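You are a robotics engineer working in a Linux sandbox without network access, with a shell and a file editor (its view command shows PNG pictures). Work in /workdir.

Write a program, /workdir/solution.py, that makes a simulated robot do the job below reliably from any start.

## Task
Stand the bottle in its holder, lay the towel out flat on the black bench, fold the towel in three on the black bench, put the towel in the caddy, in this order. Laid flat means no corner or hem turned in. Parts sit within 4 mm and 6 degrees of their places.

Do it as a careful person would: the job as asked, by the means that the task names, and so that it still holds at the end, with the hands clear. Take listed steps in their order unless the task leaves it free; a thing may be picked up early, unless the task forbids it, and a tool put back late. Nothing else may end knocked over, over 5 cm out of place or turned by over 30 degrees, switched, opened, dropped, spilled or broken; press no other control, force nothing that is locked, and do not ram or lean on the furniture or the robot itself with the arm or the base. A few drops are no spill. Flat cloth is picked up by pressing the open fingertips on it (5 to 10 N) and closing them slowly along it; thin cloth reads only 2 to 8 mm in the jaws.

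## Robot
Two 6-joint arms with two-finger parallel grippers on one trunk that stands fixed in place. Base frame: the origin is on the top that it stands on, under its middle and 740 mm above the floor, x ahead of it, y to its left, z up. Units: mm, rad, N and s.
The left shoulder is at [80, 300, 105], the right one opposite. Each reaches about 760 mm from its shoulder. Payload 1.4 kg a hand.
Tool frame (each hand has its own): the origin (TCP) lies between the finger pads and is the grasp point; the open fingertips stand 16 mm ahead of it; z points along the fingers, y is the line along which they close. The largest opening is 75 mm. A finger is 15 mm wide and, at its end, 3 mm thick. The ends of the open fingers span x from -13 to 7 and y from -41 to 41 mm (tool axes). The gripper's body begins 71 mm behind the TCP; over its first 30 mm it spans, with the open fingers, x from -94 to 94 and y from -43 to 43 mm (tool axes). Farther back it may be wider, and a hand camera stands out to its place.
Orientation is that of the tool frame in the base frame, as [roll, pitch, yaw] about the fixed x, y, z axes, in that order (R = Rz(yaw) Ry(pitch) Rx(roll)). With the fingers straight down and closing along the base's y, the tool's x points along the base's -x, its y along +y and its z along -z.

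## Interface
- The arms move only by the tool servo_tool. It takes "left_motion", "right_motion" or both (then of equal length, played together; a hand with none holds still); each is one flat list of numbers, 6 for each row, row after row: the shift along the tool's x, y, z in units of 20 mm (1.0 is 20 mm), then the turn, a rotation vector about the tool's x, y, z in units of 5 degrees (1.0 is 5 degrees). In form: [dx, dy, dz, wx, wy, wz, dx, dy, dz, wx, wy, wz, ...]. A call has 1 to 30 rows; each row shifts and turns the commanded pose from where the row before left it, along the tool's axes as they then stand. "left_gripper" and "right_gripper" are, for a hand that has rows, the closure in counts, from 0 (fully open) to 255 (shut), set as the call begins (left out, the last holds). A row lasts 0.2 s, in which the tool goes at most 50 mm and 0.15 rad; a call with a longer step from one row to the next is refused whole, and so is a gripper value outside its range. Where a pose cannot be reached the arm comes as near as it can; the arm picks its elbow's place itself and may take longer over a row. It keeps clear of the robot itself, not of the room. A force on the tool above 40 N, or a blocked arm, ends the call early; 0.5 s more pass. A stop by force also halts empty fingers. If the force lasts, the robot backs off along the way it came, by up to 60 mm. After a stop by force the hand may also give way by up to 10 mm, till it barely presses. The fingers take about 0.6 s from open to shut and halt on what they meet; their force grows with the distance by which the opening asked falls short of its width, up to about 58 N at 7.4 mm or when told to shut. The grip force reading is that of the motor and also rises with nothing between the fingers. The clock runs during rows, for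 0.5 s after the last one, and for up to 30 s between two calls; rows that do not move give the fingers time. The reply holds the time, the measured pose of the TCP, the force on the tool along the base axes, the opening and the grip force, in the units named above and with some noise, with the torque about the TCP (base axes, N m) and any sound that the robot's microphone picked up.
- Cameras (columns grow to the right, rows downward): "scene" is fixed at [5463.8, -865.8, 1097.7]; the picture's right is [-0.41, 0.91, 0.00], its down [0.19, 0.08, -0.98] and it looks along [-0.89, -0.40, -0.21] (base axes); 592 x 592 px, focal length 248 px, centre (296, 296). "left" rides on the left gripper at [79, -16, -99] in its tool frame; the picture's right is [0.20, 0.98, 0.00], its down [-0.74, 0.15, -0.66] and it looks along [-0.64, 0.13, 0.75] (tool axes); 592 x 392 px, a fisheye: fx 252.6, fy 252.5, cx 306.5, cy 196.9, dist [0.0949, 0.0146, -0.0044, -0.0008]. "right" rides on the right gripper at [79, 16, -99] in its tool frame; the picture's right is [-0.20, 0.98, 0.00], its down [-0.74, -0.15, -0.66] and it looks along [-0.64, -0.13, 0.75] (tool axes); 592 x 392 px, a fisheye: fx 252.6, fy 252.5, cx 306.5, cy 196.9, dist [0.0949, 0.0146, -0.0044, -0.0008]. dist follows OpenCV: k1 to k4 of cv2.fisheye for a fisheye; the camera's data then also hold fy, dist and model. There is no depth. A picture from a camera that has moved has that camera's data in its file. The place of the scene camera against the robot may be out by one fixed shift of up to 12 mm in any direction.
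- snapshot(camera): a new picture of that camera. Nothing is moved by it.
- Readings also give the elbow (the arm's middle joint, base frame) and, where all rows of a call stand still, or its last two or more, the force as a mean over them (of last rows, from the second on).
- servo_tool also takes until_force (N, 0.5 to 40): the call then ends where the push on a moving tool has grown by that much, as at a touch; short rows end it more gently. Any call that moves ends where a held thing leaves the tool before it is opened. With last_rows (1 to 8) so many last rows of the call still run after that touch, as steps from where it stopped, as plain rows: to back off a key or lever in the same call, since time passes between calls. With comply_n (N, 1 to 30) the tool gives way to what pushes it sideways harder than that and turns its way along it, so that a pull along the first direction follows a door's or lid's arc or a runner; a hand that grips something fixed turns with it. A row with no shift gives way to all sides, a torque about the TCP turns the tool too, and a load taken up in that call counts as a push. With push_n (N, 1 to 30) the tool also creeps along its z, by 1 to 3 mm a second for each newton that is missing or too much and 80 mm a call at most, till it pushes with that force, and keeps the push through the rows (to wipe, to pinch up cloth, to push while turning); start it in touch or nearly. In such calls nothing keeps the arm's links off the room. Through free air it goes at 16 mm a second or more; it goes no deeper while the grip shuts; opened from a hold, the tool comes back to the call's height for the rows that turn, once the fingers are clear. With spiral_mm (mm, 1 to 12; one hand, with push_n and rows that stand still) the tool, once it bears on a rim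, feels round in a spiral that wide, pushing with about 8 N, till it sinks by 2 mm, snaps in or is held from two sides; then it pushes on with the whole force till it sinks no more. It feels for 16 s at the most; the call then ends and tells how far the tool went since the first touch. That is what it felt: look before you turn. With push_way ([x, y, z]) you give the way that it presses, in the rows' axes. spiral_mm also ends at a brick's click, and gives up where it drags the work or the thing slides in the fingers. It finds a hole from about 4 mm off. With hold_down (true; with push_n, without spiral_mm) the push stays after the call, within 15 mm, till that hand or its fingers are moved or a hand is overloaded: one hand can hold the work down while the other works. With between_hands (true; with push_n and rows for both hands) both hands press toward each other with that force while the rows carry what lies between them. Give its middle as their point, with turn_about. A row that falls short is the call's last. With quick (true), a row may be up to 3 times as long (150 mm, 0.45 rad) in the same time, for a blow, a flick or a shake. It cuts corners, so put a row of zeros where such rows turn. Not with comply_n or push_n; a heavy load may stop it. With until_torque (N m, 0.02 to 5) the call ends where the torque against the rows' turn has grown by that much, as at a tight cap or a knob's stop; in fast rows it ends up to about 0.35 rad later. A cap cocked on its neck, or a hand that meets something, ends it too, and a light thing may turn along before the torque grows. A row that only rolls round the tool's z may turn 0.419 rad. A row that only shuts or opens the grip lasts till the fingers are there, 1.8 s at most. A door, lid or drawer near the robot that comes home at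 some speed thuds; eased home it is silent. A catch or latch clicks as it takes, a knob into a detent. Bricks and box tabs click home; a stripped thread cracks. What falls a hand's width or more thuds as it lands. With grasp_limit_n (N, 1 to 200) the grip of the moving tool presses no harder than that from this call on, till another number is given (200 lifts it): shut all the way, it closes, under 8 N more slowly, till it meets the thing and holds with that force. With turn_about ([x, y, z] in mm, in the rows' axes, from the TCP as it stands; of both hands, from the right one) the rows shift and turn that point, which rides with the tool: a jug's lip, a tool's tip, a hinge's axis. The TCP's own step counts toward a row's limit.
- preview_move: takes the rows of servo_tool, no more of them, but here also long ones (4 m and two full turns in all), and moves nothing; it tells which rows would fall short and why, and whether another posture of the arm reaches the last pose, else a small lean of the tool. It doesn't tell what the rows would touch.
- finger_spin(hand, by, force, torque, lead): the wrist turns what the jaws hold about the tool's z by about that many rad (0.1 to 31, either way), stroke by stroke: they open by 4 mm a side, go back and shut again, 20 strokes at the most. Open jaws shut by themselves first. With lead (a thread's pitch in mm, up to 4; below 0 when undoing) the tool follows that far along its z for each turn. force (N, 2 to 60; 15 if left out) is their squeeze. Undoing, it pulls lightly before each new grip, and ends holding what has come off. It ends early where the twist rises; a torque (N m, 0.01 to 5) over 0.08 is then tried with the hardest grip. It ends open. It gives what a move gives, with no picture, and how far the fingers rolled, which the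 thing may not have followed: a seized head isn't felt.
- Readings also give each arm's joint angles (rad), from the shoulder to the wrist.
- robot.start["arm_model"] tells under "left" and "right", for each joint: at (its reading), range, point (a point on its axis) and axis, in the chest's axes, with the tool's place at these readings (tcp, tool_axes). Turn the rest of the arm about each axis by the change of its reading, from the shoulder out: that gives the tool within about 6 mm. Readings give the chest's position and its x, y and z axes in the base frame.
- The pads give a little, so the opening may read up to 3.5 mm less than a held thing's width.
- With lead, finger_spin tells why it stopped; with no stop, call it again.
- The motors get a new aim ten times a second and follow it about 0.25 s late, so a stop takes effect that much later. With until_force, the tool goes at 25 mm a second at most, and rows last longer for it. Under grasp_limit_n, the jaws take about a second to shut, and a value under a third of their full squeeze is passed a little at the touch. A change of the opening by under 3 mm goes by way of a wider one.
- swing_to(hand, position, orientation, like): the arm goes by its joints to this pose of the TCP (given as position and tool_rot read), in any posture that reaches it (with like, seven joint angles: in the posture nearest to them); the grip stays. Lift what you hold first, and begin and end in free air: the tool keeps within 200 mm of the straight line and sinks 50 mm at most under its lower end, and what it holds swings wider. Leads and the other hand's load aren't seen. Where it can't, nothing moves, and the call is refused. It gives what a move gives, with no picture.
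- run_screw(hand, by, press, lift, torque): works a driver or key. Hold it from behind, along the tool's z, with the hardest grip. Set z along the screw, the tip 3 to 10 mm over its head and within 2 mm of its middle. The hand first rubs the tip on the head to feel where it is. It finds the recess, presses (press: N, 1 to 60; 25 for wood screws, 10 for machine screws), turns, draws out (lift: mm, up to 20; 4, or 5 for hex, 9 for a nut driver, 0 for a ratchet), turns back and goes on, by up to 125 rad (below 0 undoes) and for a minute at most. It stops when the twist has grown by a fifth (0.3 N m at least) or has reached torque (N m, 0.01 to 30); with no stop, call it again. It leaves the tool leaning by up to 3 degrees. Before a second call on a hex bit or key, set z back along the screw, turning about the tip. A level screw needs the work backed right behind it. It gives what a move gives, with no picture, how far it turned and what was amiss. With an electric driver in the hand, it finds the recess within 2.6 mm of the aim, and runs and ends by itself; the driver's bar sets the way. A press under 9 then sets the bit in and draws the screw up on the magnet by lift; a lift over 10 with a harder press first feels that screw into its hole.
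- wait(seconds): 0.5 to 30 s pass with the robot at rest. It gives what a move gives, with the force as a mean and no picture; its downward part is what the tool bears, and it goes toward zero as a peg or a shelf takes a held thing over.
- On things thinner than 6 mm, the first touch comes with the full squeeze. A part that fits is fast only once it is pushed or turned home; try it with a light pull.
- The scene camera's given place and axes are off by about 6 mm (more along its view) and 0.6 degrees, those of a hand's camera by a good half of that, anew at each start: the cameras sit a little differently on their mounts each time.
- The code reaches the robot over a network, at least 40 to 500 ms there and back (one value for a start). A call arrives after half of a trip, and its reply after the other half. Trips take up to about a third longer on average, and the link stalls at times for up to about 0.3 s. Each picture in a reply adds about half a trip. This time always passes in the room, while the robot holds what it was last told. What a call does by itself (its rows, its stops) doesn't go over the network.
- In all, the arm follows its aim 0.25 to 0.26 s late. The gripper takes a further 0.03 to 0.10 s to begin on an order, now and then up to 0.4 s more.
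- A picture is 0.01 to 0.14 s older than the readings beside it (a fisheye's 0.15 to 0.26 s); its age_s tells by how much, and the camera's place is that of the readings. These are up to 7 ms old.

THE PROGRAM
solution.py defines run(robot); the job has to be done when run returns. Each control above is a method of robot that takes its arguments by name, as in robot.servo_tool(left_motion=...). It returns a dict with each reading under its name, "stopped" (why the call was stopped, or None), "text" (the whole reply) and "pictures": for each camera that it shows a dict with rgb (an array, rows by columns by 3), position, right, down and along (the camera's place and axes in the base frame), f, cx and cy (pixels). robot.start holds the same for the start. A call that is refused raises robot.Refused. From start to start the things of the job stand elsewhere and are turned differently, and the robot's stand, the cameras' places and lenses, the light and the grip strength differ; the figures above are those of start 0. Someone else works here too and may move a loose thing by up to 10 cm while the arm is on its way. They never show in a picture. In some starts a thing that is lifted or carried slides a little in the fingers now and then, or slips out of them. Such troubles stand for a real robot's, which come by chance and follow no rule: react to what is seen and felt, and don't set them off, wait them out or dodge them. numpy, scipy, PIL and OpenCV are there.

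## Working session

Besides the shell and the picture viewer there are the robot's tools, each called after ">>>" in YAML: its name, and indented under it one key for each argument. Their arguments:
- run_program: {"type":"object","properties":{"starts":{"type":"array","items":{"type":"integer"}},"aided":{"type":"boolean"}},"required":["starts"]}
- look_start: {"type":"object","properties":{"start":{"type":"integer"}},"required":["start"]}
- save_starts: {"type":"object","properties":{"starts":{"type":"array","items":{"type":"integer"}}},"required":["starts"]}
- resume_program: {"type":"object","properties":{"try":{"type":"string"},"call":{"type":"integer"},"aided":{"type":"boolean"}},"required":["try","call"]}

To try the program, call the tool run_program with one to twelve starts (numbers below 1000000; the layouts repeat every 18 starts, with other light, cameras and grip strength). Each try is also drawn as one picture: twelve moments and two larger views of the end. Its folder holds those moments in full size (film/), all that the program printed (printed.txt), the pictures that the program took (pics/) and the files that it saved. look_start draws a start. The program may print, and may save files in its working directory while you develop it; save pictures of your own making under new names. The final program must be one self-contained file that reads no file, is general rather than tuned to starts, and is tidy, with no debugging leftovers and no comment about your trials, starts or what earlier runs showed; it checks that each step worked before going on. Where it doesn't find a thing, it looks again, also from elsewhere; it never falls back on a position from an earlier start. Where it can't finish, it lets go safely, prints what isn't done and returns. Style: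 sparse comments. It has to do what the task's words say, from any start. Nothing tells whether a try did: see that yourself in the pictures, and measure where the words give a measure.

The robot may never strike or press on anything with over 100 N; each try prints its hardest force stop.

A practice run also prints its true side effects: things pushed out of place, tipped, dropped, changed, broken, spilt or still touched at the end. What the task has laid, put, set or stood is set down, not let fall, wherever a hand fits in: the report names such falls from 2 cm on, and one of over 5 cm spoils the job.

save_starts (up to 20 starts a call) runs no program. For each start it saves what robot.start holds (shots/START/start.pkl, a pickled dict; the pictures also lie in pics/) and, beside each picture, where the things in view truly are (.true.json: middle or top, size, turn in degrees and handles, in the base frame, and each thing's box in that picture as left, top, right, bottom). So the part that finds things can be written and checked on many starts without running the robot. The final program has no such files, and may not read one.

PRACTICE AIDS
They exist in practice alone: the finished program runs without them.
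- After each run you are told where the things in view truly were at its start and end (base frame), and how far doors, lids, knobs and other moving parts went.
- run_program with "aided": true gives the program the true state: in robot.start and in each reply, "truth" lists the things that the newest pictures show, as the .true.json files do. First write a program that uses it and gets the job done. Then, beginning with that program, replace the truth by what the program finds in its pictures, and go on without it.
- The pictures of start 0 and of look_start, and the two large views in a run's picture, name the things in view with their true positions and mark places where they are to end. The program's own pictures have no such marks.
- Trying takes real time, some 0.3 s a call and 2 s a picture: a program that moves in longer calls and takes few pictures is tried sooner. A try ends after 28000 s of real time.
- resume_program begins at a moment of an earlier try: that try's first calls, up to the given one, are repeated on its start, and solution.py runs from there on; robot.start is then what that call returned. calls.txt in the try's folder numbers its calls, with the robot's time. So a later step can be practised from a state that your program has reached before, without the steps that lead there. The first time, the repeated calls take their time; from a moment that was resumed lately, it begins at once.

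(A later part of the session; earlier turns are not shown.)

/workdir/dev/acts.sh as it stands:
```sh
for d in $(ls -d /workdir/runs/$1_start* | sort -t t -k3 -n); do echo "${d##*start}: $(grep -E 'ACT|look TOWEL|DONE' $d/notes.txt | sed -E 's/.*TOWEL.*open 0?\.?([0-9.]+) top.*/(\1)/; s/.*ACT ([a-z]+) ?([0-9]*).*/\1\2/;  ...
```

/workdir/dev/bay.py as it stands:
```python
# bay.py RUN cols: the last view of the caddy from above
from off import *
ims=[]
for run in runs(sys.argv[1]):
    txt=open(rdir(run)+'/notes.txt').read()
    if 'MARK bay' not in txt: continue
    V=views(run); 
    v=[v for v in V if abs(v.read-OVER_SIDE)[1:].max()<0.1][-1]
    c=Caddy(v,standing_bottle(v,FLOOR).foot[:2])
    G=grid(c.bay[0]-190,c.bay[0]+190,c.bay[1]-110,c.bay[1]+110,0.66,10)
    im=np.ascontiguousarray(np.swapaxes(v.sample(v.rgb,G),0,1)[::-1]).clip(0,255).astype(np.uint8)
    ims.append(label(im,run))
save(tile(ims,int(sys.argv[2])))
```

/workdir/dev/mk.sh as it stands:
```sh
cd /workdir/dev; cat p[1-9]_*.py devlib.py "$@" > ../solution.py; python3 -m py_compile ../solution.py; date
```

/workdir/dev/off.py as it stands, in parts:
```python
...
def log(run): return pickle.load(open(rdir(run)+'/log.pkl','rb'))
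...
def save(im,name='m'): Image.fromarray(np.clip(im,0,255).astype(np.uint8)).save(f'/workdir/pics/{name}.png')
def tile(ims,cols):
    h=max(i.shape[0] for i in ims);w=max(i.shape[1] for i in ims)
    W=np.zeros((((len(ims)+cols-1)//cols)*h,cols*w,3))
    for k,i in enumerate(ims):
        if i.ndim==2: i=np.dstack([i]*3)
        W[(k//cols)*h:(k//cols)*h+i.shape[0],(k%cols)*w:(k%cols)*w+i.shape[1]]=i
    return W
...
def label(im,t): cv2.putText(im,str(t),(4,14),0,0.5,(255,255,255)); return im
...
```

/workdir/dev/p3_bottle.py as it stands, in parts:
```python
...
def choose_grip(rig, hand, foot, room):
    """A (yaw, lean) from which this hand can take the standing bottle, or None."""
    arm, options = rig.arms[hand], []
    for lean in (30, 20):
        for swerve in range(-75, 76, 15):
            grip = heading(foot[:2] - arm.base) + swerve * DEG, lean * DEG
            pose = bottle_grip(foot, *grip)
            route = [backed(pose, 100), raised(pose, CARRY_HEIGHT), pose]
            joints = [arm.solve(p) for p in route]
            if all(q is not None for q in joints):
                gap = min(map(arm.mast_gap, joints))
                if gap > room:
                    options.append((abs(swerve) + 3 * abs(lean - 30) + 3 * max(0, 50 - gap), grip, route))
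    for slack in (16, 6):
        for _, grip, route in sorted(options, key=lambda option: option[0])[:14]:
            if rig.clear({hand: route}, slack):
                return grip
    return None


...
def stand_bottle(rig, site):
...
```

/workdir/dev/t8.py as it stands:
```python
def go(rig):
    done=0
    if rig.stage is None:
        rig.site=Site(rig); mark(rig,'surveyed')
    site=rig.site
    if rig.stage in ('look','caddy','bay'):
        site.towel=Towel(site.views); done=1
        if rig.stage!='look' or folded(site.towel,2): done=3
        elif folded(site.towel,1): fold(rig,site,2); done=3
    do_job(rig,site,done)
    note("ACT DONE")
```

>>> resume_program:
  try: "044_start11"
  call: 196
  aided: true

```text
start 11: the program ran to its end; ended at 444 s after 31 calls; force stops 0; side effects: care bottle is still touched; picture: runs/052_start11/film.png
truly, at the start (base frame, mm): towel middle [300.0, 84.0, 14.0], its own corners [[340.0, 62.0, 1.0], [380.0, 117.0, 1.0], [195.0, 112.0, 1.0], [205.0, -46.0, 1.0]], 36% lying open; black bench top [125.0, 300.0, 0.0], turned 90.0 degrees; caddy top [265.0, 600.0, 4.0], turned 90.0 degrees; caddy middle [265.0, 630.0, 21.0], turned 90.0 degrees
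truly, at the end (base frame, mm): towel middle [300.0, 84.0, 14.0], its own corners [[340.0, 62.0, 1.0], [380.0, 117.0, 1.0], [195.0, 112.0, 1.0], [205.0, -46.0, 1.0]], 36% lying open; black bench top [125.0, 300.0, 0.0], turned 90.0 degrees; caddy top [265.0, 600.0, 4.0], turned 90.0 degrees; caddy middle [265.0, 630.0, 21.0], turned 90.0 degrees
bottle None [22.0, -75.0, 49.0]
foot [ 22. -75.   0.]
20  -70    -65    -62    -59    -57    -57    -57   
30  -36    -33    -29    -25    -23    -21    -19   
45  -19     -9      4:Y   18:n   14:Y   -0    -13   
60  -20    -11      2:Y   17:n   12:n   -2    -14   
foot [72.  0.  0.]
20  -46    -65    -68    -51    -31    -16    -15   
30  -58    -78    -63    -41    -25    -16     -3   
45  -76    -82    -51    -36    -26    -18     -5   
60  -66    -61    -50    -31    -27    -20     -7   
foot [ 52. -52.   0.]
20  -60    -52    -46    -39    -32    -26    -22   
30  -79    -61    -42    -25    -11      2:Y   10:Y 
45  -44    -26    -22    -11      3:Y   17:Y    7:Y 
60  -41    -25    -23    -13      1:n   15:Y    6:n 
foot [  0. -73.   0.]
20  -53    -55    -57    -61    -66    -72    -78   
30  -16    -20    -24    -30    -37    -43    -47   
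45  -13      1:Y   15:Y    8:n   -6    -18    -26   
60  -14     -1     13:Y    7:n   -8    -20    -26
```

```bash
cd /workdir/dev; sed -i 's/    for lean in (30, 20):/    for lean in (30, 20, 45):/' p3_bottle.py; cat > t10.py <<'EOF'
STATE="/workdir/runs/044_start11/state_23.pkl"
def go(rig):
    site=rig.site; site.views=[]
    stand_bottle(rig,site)
EOF
sh mk.sh t10.py
```

```text
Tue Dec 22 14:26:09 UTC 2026
```

>>> resume_program:
  try: "044_start11"
  call: 196
  aided: true

```text
start 11: the program ran to its end; ended at 1030 s after 256 calls; force stops 0; side effects: care bottle is still touched; picture: runs/053_start11/film.png
truly, at the start (base frame, mm): towel middle [300.0, 84.0, 14.0], its own corners [[340.0, 62.0, 1.0], [380.0, 117.0, 1.0], [195.0, 112.0, 1.0], [205.0, -46.0, 1.0]], 36% lying open; black bench top [125.0, 300.0, 0.0], turned 90.0 degrees; caddy top [265.0, 600.0, 4.0], turned 90.0 degrees; caddy middle [265.0, 630.0, 21.0], turned 90.0 degrees
truly, at the end (base frame, mm): lens cleaner bottle middle [24.0, -80.0, 43.0], turned -136.0 degrees; towel middle [300.0, 84.0, 14.0], its own corners [[340.0, 62.0, 1.0], [380.0, 117.0, 1.0], [195.0, 112.0, 1.0], [205.0, -46.0, 1.0]], 36% lying open; black bench top [125.0, 300.0, 0.0], turned 90.0 degrees; caddy top [265.0, 600.0, 4.0], turned 90.0 degrees; caddy middle [265.0, 630.0, 21.0], turned 90.0 degrees
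bottle: the bottle is out of reach
bottle: the bottle is out of reach
bottle: the bottle is out of reach
bottle: the bottle is out of reach
bottle: the bottle is out of reach
bottle: the bottle is out of reach
bottle: the bottle is out of reach
bottle: the bottle is out of reach
bottle: the bottle is out of reach
bottle: the bottle is out of reach
TROUBLE the bottle is not in its holder
```

```bash
cd /workdir/dev; cat ../runs/053_start11/notes.txt | cut -c1-200
```

```text
#1255 t=1030.2 Traceback (most recent call last):
  File "solution.py", line 1940, in run
    try: go(rig)
         ~~^^^^^
  File "solution.py", line 1949, in go
    stand_bottle(rig,site)
    ~~~~~~~~~~~~^^^^^^^^^^
  File "solution.py", line 1217, in stand_bottle
    raise Trouble("the bottle is not in its holder")
<run_path>.Trouble: the bottle is not in its holder

#1255 t=1030.2 MARK end
#1255 t=1030.2 real time in calls 1036
```

```bash
cd /workdir/dev; cat > q.py <<'EOF'
from off import *
L=log('053_start11'); P=[(k['camera'],r) for n,k,r in L if n=='snapshot']
print(len(P))
ims=[label(np.ascontiguousarray(r['pictures'][h]['rgb']),f'{i} {h}') for i,(h,r) in enumerate(P[:12])]
for h,r in P[::8]: print([ (t['centre'],{k:v for k,v in t.items() if k not in('name','centre','box')}) for t in r.get('truth') or [] if 'bottle' in t['name']])
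save(tile(ims[:9],3))
EOF
python3 q.py; python3 - <<'EOF'
from PIL import Image
import glob
print(sorted(glob.glob('/workdir/runs/053_start11/film/*'))[-3:])
EOF
```

```text
83
[([22.0, -75.0, 49.0], {'size': [42.0, 42.0, 106.0], 'yaw': -128.0, 'tilt': 49, 'foot_top_z': [-8.0, 106.0]})]
[([22.0, -75.0, 49.0], {'size': [42.0, 42.0, 106.0], 'yaw': -129.0, 'tilt': 50, 'foot_top_z': [-8.0, 106.0]})]
[]
[([22.0, -76.0, 49.0], {'size': [42.0, 42.0, 106.0], 'yaw': -129.0, 'tilt': 50, 'foot_top_z': [-8.0, 105.0]})]
[([22.0, -76.0, 49.0], {'size': [42.0, 42.0, 106.0], 'yaw': -129.0, 'tilt': 50, 'foot_top_z': [-8.0, 105.0]})]
[([22.0, -76.0, 48.0], {'size': [42.0, 42.0, 106.0], 'yaw': -130.0, 'tilt': 51, 'foot_top_z': [-8.0, 105.0]})]
[([23.0, -77.0, 48.0], {'size': [42.0, 42.0, 106.0], 'yaw': -130.0, 'tilt': 52, 'foot_top_z': [-8.0, 104.0]})]
[([23.0, -78.0, 47.0], {'size': [42.0, 42.0, 106.0], 'yaw': -132.0, 'tilt': 54, 'foot_top_z': [-8.0, 102.0]})]
[([23.0, -78.0, 46.0], {'size': [42.0, 42.0, 106.0], 'yaw': -133.0, 'tilt': 55, 'foot_top_z': [-8.0, 101.0]})]
[([23.0, -79.0, 45.0], {'size': [42.0, 42.0, 106.0], 'yaw': -134.0, 'tilt': 57, 'foot_top_z': [-9.0, 99.0]})]
[([24.0, -80.0, 44.0], {'size': [42.0, 42.0, 106.0], 'yaw': -135.0, 'tilt': 59, 'foot_top_z': [-9.0, 97.0]})]
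['/workdir/runs/053_start11/film/09_910s.png', '/workdir/runs/053_start11/film/10_958s.png', '/workdir/runs/053_start11/film/11_1030s.png']
```

View /workdir/pics/m.png

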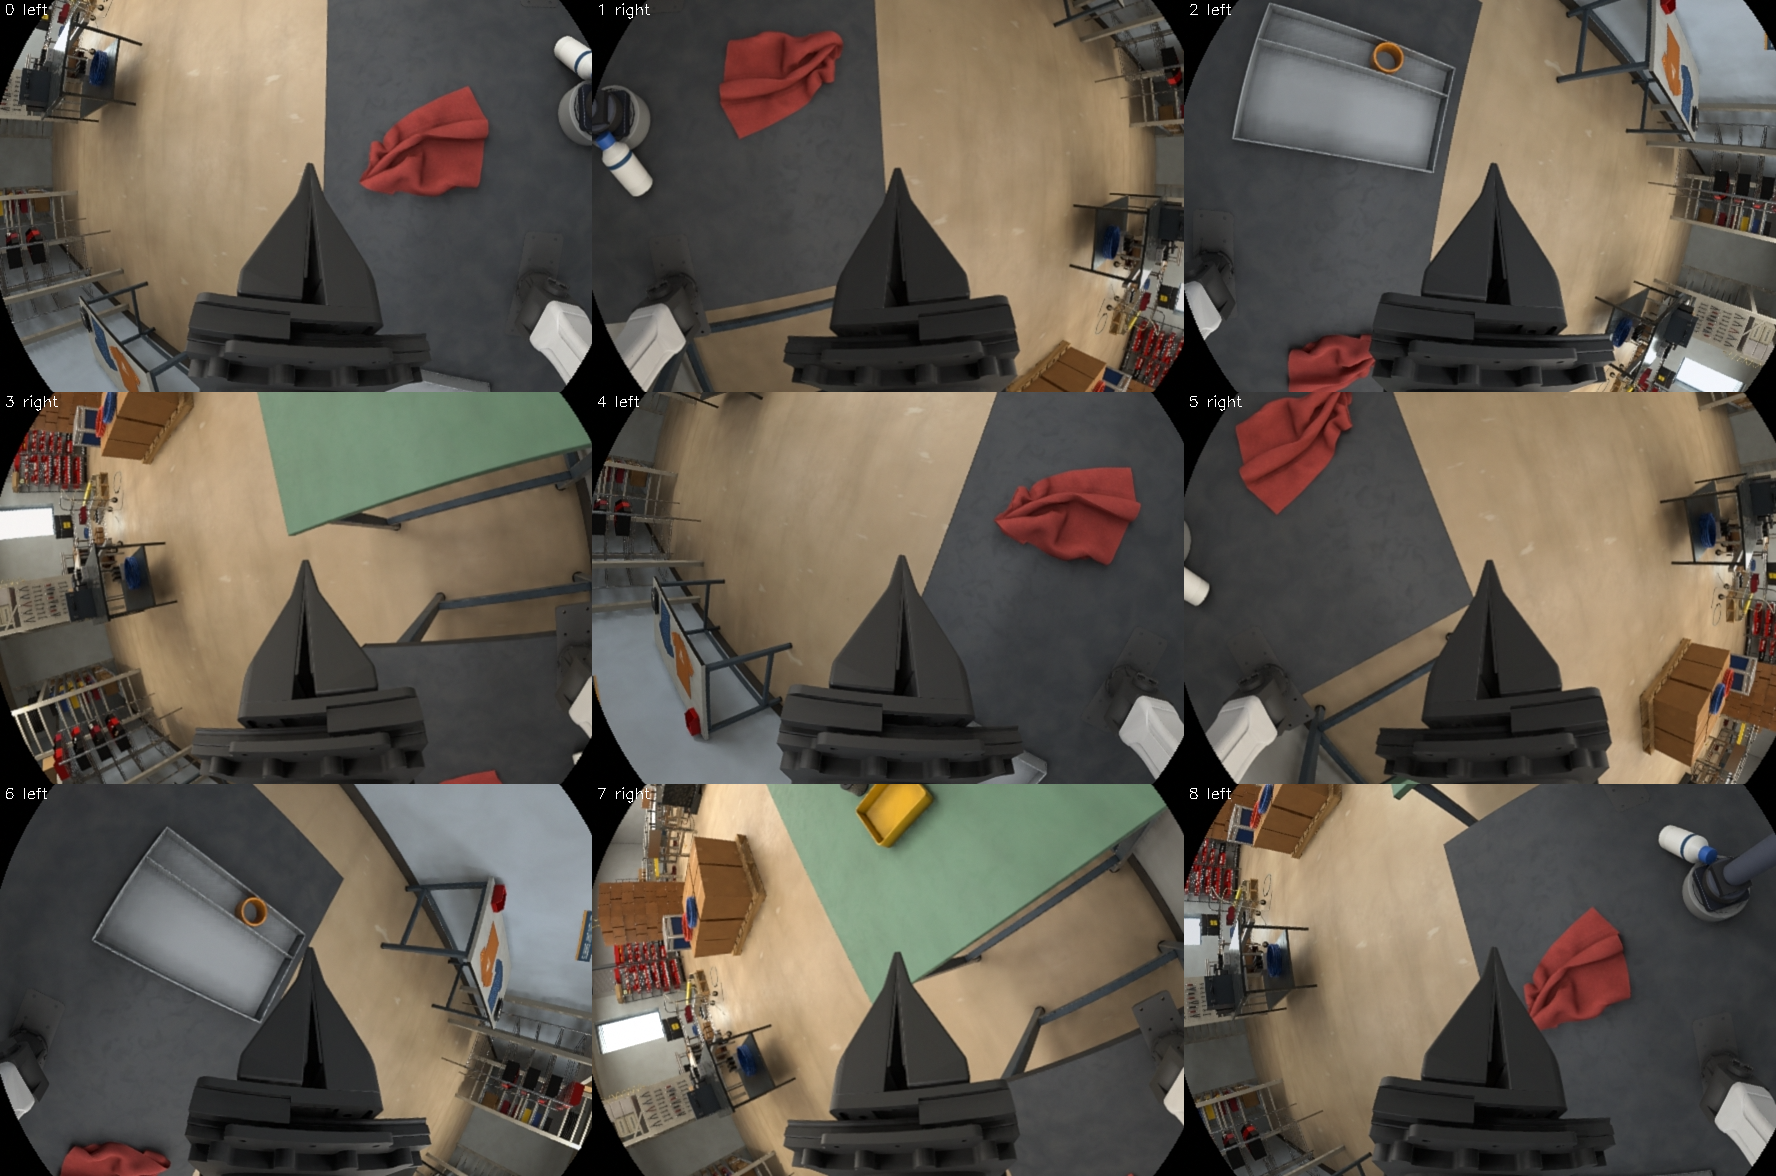

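```bash
cd /workdir/dev; sed -i 's/    for lean in (30, 20, 45):/    for lean in (30, 20, 45):/' p3_bottle.py; sh mk.sh t8.py
```

```text
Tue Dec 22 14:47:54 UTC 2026
```

>>> run_program:
  starts: [0,1,2,3,4,5,7,9,12,15,16,17]
  aided: true

```text
start 0: the program ran to its end; ended at 517 s after 256 calls; force stops 0; side effects: none; picture: runs/054_start0/film.png
truly, at the start (base frame, mm): towel middle [386.0, -12.0, 12.0], its own corners [[404.0, -58.0, 2.0], [459.0, -6.0, 1.0], [274.0, 15.0, 1.0], [295.0, -132.0, 1.0]], 36% lying open; black bench top [175.0, 300.0, 0.0], turned 90.0 degrees; caddy top [315.0, 600.0, 4.0], turned 90.0 degrees; caddy middle [315.0, 630.0, 21.0], turned 90.0 degrees
truly, at the end (base frame, mm): lens cleaner bottle middle [355.0, 709.0, 57.0], turned -62.0 degrees; towel middle [309.0, 618.0, 10.0], its own corners [[166.0, 554.0, 31.0], [188.0, 628.0, 23.0], [453.0, 665.0, 18.0], [456.0, 586.0, 18.0]], 34% lying open; black bench top [175.0, 300.0, 0.0], turned 90.0 degrees; caddy top [315.0, 600.0, 4.0], turned 90.0 degrees; caddy middle [315.0, 630.0, 21.0], turned 90.0 degrees
could not fold the towel in three: the towel is not neatly folded
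all done

start 1: the program ran to its end; ended at 414 s after 219 calls; force stops 0; side effects: none; picture: runs/054_start1/film.png
truly, at the start (base frame, mm): lens cleaner bottle middle [81.0, -135.0, 53.0], turned 73.0 degrees; towel middle [292.0, -38.0, 18.0], its own corners [[319.0, -73.0, 4.0], [369.0, -13.0, 1.0], [189.0, 4.0, 1.0], [198.0, -153.0, 1.0]], 30% lying open; caddy top [265.0, 500.0, 4.0], turned 90.0 degrees; caddy middle [265.0, 530.0, 21.0], turned 90.0 degrees
truly, at the end (base frame, mm): lens cleaner bottle middle [304.0, 608.0, 57.0], turned -176.0 degrees; towel middle [256.0, 500.0, 10.0], its own corners [[399.0, 542.0, 6.0], [130.0, 530.0, 6.0], [119.0, 444.0, 17.0], [406.0, 473.0, 28.0]], 34% lying open; black bench top [125.0, 200.0, 0.0], turned 90.0 degrees; caddy top [265.0, 500.0, 4.0], turned 90.0 degrees; caddy middle [265.0, 530.0, 21.0], turned 90.0 degrees
all done

start 2: the program ran to its end; ended at 390 s after 196 calls; force stops 0; side effects: none; picture: runs/054_start2/film.png
truly, at the start (base frame, mm): lens cleaner bottle middle [423.0, 70.0, 53.0], turned 75.0 degrees; towel middle [119.0, -116.0, 14.0], its own corners [[84.0, -51.0, 1.0], [49.0, -119.0, 1.0], [236.0, -140.0, 1.0], [206.0, -3.0, 1.0]], 35% lying open; black bench top [275.0, -300.0, 0.0], turned -90.0 degrees; caddy top [135.0, -600.0, 4.0], turned -90.0 degrees; caddy middle [135.0, -630.0, 21.0], turned -90.0 degrees
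truly, at the end (base frame, mm): lens cleaner bottle middle [94.0, -708.0, 57.0], turned -58.0 degrees; towel middle [129.0, -601.0, 12.0], its own corners [[270.0, -530.0, 12.0], [1.0, -578.0, 52.0], [-8.0, -560.0, 31.0], [271.0, -572.0, 14.0]], 37% lying open; caddy top [135.0, -600.0, 4.0], turned -90.0 degrees
all done

start 3: the program ran to its end; ended at 682 s after 354 calls; force stops 0; side effects: none; picture: runs/054_start3/film.png
truly, at the start (base frame, mm): towel middle [292.0, -21.0, 15.0], its own corners [[326.0, -70.0, 3.0], [370.0, -13.0, 1.0], [182.0, 22.0, 1.0], [166.0, -104.0, 1.0]], 35% lying open; black bench top [75.0, 250.0, 0.0], turned 90.0 degrees; caddy top [215.0, 550.0, 4.0], turned 90.0 degrees; caddy middle [215.0, 580.0, 21.0], turned 90.0 degrees
truly, at the end (base frame, mm): lens cleaner bottle middle [254.0, 657.0, 57.0], turned 90.0 degrees; towel middle [206.0, 559.0, 10.0], its own corners [[349.0, 600.0, 6.0], [77.0, 581.0, 7.0], [80.0, 515.0, 40.0], [355.0, 532.0, 8.0]], 33% lying open; black bench top [75.0, 250.0, 0.0], turned 90.0 degrees; caddy top [215.0, 549.0, 4.0], turned 90.0 degrees; caddy middle [215.0, 580.0, 21.0], turned 90.0 degrees
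laying the towel out: an edge of the towel is out of reach
laying the towel out: an edge of the towel is out of reach
laying the towel out: an edge of the towel is out of reach
all done

start 4: the program ran to its end; ended at 527 s after 218 calls; force stops 0; side effects: none; picture: runs/054_start4/film.png
truly, at the start (base frame, mm): lens cleaner bottle middle [220.0, -204.0, 53.0], turned -42.0 degrees; towel middle [311.0, 50.0, 12.0], its own corners [[397.0, -31.0, 1.0], [381.0, 57.0, 1.0], [199.0, 90.0, 1.0], [199.0, -56.0, 1.0]], 40% lying open; black bench top [175.0, 250.0, 0.0], turned 90.0 degrees; caddy top [315.0, 550.0, 4.0], turned 90.0 degrees; caddy middle [315.0, 580.0, 21.0], turned 90.0 degrees
truly, at the end (base frame, mm): lens cleaner bottle middle [354.0, 658.0, 57.0], turned 78.0 degrees; towel middle [314.0, 557.0, 11.0], its own corners [[186.0, 576.0, 10.0], [183.0, 497.0, 11.0], [451.0, 514.0, 13.0], [454.0, 561.0, 5.0]], 37% lying open; black bench top [175.0, 250.0, 0.0], turned 90.0 degrees; caddy top [315.0, 550.0, 4.0], turned 90.0 degrees; caddy middle [315.0, 580.0, 21.0], turned 90.0 degrees
laying the towel out: an edge of the towel is out of reach
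laying the towel out: an edge of the towel is out of reach
all done

start 5: the program ran to its end; ended at 356 s after 163 calls; force stops 0; side effects: none; picture: runs/054_start5/film.png
truly, at the start (base frame, mm): lens cleaner bottle middle [422.0, 44.0, 53.0], turned -133.0 degrees; towel middle [147.0, -73.0, 16.0], its own corners [[115.0, -23.0, 3.0], [58.0, -72.0, 1.0], [248.0, -126.0, 1.0], [253.0, 22.0, 2.0]], 34% lying open; black bench top [275.0, -300.0, 0.0], turned -90.0 degrees; caddy top [135.0, -600.0, 4.0], turned -90.0 degrees; caddy middle [135.0, -630.0, 21.0], turned -90.0 degrees
truly, at the end (base frame, mm): lens cleaner bottle middle [94.0, -708.0, 57.0], turned 95.0 degrees; towel middle [130.0, -608.0, 10.0], its own corners [[281.0, -572.0, 7.0], [-5.0, -586.0, 37.0], [-12.0, -644.0, 11.0], [272.0, -626.0, 20.0]], 32% lying open; black bench top [275.0, -300.0, 0.0], turned -90.0 degrees; caddy top [135.0, -600.0, 4.0], turned -90.0 degrees
all done

start 7: the program ran to its end; ended at 979 s after 469 calls; force stops 0; side effects: none; picture: runs/054_start7/film.png
truly, at the start (base frame, mm): towel middle [239.0, -34.0, 13.0], its own corners [[261.0, -75.0, 6.0], [328.0, -27.0, 1.0], [154.0, 84.0, 3.0], [114.0, -118.0, 1.0]], 34% lying open; black bench top [75.0, 250.0, 0.0], turned 90.0 degrees; caddy top [215.0, 550.0, 4.0], turned 90.0 degrees; caddy middle [215.0, 580.0, 21.0], turned 90.0 degrees
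truly, at the end (base frame, mm): lens cleaner bottle middle [48.0, -81.0, 53.0], turned 132.0 degrees; towel middle [239.0, -34.0, 13.0], its own corners [[261.0, -75.0, 6.0], [328.0, -27.0, 1.0], [154.0, 84.0, 3.0], [114.0, -118.0, 1.0]], 34% lying open; black bench top [75.0, 250.0, 0.0], turned 90.0 degrees; caddy top [215.0, 550.0, 4.0], turned 90.0 degrees; caddy middle [215.0, 580.0, 21.0], turned 90.0 degrees
bottle: a move was stopped (stopped in row 4 (right hand): the held thing left the tool; the commanded pose is now the measured one)
bottle: a move was stopped (out of reach)
bottle: a move was stopped (out of reach)
bottle: a move was stopped (out of reach)
bottle: a move was stopped (out of reach)
bottle: a move was stopped (out of reach)
bottle: a move was stopped (out of reach)
bottle: a move was stopped (out of reach)
bottle: a move was stopped (out of reach)
bottle: a move was stopped (out of reach)
could not stand the bottle in its holder: the bottle is not in its holder
bottle: a move was stopped (out of reach)
bottle: a move was stopped (out of reach)
bottle: a move was stopped (out of reach)
bottle: a move was stopped (out of reach)
bottle: a move was stopped (out of reach)
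bottle: a move was stopped (out of reach)
bottle: a move was stopped (out of reach)
bottle: a move was stopped (out of reach)
bottle: a move was stopped (out of reach)
bottle: a move was stopped (out of reach)
could not stand the bottle in its holder: the bottle is not in its holder
bottle: a move was stopped (out of reach)
bottle: a move was stopped (out of reach)
bottle: a move was stopped (out of reach)
bottle: a move was stopped (out of reach)
bottle: a move was stopped (out of reach)
bottle: a move was stopped (out of reach)
bottle: a move was stopped (out of reach)
bottle: a move was stopped (out of reach)
bottle: a move was stopped (out of reach)
bottle: a move was stopped (out of reach)
could not stand the bottle in its holder: the bottle is not in its holder
bottle: a move was stopped (out of reach)
bottle: a move was stopped (out of reach)
bottle: a move was stopped (out of reach)
bottle: a move was stopped (out of reach)
bottle: a move was stopped (out of reach)
bottle: a move was stopped (out of reach)
bottle: a move was stopped (out of reach)
bottle: a move was stopped (out of reach)
bottle: a move was stopped (out of reach)
bottle: a move was stopped (out of reach)
could not stand the bottle in its holder: the bottle is not in its holder
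not done: stand the bottle in its holder, lay the towel out flat, fold the towel in three, put the towel in the caddy

start 9: the program ran to its end; ended at 421 s after 185 calls; force stops 0; side effects: none; picture: runs/054_start9/film.png
truly, at the start (base frame, mm): towel middle [326.0, -79.0, 15.0], its own corners [[346.0, -102.0, 1.0], [410.0, -74.0, 1.0], [229.0, -32.0, 1.0], [194.0, -166.0, 1.0]], 36% lying open; black bench top [125.0, 200.0, 0.0], turned 90.0 degrees; caddy top [265.0, 500.0, 4.0], turned 90.0 degrees; caddy middle [265.0, 530.0, 21.0], turned 90.0 degrees
truly, at the end (base frame, mm): lens cleaner bottle middle [304.0, 607.0, 57.0], turned -89.0 degrees; towel middle [257.0, 494.0, 10.0], its own corners [[406.0, 524.0, 5.0], [137.0, 536.0, 7.0], [122.0, 462.0, 32.0], [407.0, 486.0, 8.0]], 35% lying open; black bench top [125.0, 200.0, 0.0], turned 90.0 degrees; caddy top [265.0, 499.0, 4.0], turned 90.0 degrees; caddy middle [265.0, 530.0, 21.0], turned 90.0 degrees
all done

start 12: the program ran to its end; ended at 408 s after 208 calls; force stops 0; side effects: none; picture: runs/054_start12/film.png
truly, at the start (base frame, mm): towel middle [307.0, 32.0, 16.0], its own corners [[383.0, -1.0, 1.0], [369.0, 74.0, 1.0], [154.0, 51.0, 2.0], [284.0, -107.0, 1.0]], 35% lying open; black bench top [125.0, 300.0, 0.0], turned 90.0 degrees; caddy top [265.0, 600.0, 4.0], turned 90.0 degrees; caddy middle [265.0, 630.0, 21.0], turned 90.0 degrees
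truly, at the end (base frame, mm): lens cleaner bottle middle [305.0, 709.0, 57.0], turned 139.0 degrees; towel middle [261.0, 605.0, 10.0], its own corners [[403.0, 548.0, 28.0], [128.0, 566.0, 21.0], [120.0, 627.0, 21.0], [407.0, 632.0, 19.0]], 34% lying open; black bench top [125.0, 300.0, 0.0], turned 90.0 degrees; caddy top [265.0, 599.0, 4.0], turned 90.0 degrees
all done

start 15: the program ran to its end; ended at 913 s after 391 calls; force stops 0; side effects: none; picture: runs/054_start15/film.png
truly, at the start (base frame, mm): lens cleaner bottle middle [230.0, -159.0, 53.0], turned -171.0 degrees; towel middle [292.0, -13.0, 14.0], its own corners [[322.0, -58.0, 8.0], [373.0, -3.0, 1.0], [187.0, 24.0, 1.0], [182.0, -121.0, 1.0]], 37% lying open; black bench top [125.0, 300.0, 0.0], turned 90.0 degrees; caddy top [265.0, 600.0, 4.0], turned 90.0 degrees; caddy middle [265.0, 630.0, 21.0], turned 90.0 degrees
truly, at the end (base frame, mm): towel middle [322.0, 3.0, 2.0], its own corners [[185.0, -147.0, 15.0], [176.0, 142.0, 10.0], [469.0, 150.0, 3.0], [463.0, -144.0, 13.0]], 98% lying open; black bench top [125.0, 300.0, 0.0], turned 90.0 degrees; caddy top [265.0, 600.0, 4.0], turned 90.0 degrees; caddy middle [265.0, 630.0, 21.0], turned 90.0 degrees
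folding: the towel's corner is not where it was
folding: the towel's corner is not where it was
folding: the towel's corner is not where it was
folding: the towel's corner is not where it was
could not fold the towel in three: the towel is not neatly folded
folding: the towel's corner is not where it was
folding: the towel's corner is not where it was
folding: the towel's corner is not where it was
folding: the towel's corner is not where it was
could not fold the towel in three: the towel is not neatly folded
folding: the towel's corner is not where it was
folding: the towel's corner is not where it was
folding: the towel's corner is not where it was
folding: the towel's corner is not where it was
could not fold the towel in three: the towel is not neatly folded
folding: the towel's corner is not where it was
folding: the towel's corner is not where it was
folding: the towel's corner is not where it was
folding: the towel's corner is not where it was
could not fold the towel in three: the towel is not neatly folded
not done: lay the towel out flat, fold the towel in three, put the towel in the caddy

start 16: the program ran to its end; ended at 440 s after 192 calls; force stops 0; side effects: none; picture: runs/054_start16/film.png
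truly, at the start (base frame, mm): towel middle [335.0, 38.0, 15.0], its own corners [[373.0, 24.0, 4.0], [407.0, 93.0, 1.0], [232.0, 58.0, 1.0], [259.0, -45.0, 1.0]], 32% lying open; black bench top [125.0, 300.0, 0.0], turned 90.0 degrees; caddy top [265.0, 600.0, 4.0], turned 90.0 degrees; caddy middle [265.0, 630.0, 21.0], turned 90.0 degrees
truly, at the end (base frame, mm): lens cleaner bottle middle [304.0, 708.0, 57.0], turned -102.0 degrees; towel middle [261.0, 600.0, 12.0], its own corners [[127.0, 632.0, 16.0], [120.0, 571.0, 16.0], [406.0, 563.0, 21.0], [398.0, 616.0, 5.0]], 33% lying open; black bench top [125.0, 300.0, 0.0], turned 90.0 degrees; caddy top [265.0, 600.0, 4.0], turned 90.0 degrees
all done

start 17: the program ran to its end; ended at 344 s after 185 calls; force stops 0; side effects: none; picture: runs/054_start17/film.png
truly, at the start (base frame, mm): towel middle [336.0, 73.0, 14.0], its own corners [[371.0, 32.0, 4.0], [415.0, 89.0, 1.0], [233.0, 126.0, 1.0], [231.0, -27.0, 1.0]], 36% lying open; black bench top [125.0, 300.0, 0.0], turned 90.0 degrees; caddy top [265.0, 600.0, 4.0], turned 90.0 degrees; caddy middle [265.0, 630.0, 21.0], turned 90.0 degrees
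truly, at the end (base frame, mm): lens cleaner bottle middle [304.0, 708.0, 57.0], turned 27.0 degrees; towel middle [260.0, 605.0, 12.0], its own corners [[401.0, 547.0, 18.0], [128.0, 558.0, 17.0], [125.0, 622.0, 21.0], [399.0, 629.0, 22.0]], 36% lying open; black bench top [125.0, 300.0, 0.0], turned 90.0 degrees; caddy top [265.0, 599.0, 4.0], turned 90.0 degrees; caddy middle [265.0, 630.0, 21.0], turned 90.0 degrees
all done
```

```bash
cd /workdir/dev; sh acts.sh 054; python3 seq.py 1.35 6 054_start0:-8: 054_start1:-3: 054_start2:-3: 054_start3:-3: 054_start4:-3: 054_start5:-3: 054_start9:-3: 054_start12:-3: 054_start16:-3: 054_start17:-3: 054_start15:-1:; cp ../pics/m.png ../pics/a.png; python3 bay.py 054 3
```

```text
0: (36) open (77) again74 (74) wipe74 (85) again71 (96) flatten8 (96) flatten8 (95) flatten8 (96) flat fold1 (65) (65) again123 (96) flatten9 (96) flat fold1 (67) fold2 (34) (34) stow (34) DONE 
1: (3) open (91) again64 (98) flatten11 (98) flatten9 (98) flatten9 (97) flatten8 (98) flat fold1 (66) fold2 (33) (33) stow (34) DONE 
2: (35) open (95) slide (95) flatten12 (96) flatten10 (96) flatten10 (97) flatten9 (97) flatten8 (97) flat fold1 (63) fold2 (33) (33) stow (37) DONE 
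3: (35) open (89) again53 (91) wipe30 (91) wipe30 (91) wipe30 (95) again51 (9) wipe44 (9) wipe31 (9) wipe31 (87) wipe42 (88) again37 (98) flatten14 (98) flatten10 (98) flatten10 (98) flatten9 (98) slide (98) flat fold1 (65) fold2 (35) (35) stow (33) DONE 
4: (4) open (71) slide (72) wipe25 (75) again95 (72) wipe91 (72) wipe92 (72) again92 (97) flatten9 (97) flatten9 (97) flat fold1 (68) fold2 (34) (34) stow (37) DONE 
5: (34) open (99) slide (98) flatten9 (98) flatten8 (98) flat fold1 (64) fold2 (33) (33) stow (32) DONE 
7: DONE 
9: (36) open (93) again52 (98) flatten10 (98) flatten10 (98) flatten10 (98) flat fold1 (64) fold2 (35) (35) stow (35) DONE 
12: (35) open (94) flatten18 (99) flatten11 (98) wipe11 (98) flatten8 (98) flatten7 (98) flat fold1 (65) fold2 (32) (32) stow (34) DONE 
15: (37) open (92) again64 (98) flatten10 (98) flatten9 (98) flat fold1 (98) fold1 (98) fold1 (98) fold1 (98) (98) flatten8 (98) flatten8 (98) flat fold1 (98) fold1 (98) fold1 (98) fold1 (98) (98) flatten9 (98) flatten8 (98) flat fold1 (98) fold1 (98) fold1 (98) fold1 (98) (98) flatten8 (98) flat fold1 (98) fold1 (98) fold1 (98) fold1 (98) DONE 
16: (32) open (98) flatten11 (98) flatten7 (97) slide (96) flat fold1 (66) fold2 (35) (35) stow (33) DONE 
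17: (36) open (96) flatten10 (97) flatten8 (97) flatten10 (97) slide (98) flat fold1 (66) fold2 (34) (34) stow (36) DONE 
```

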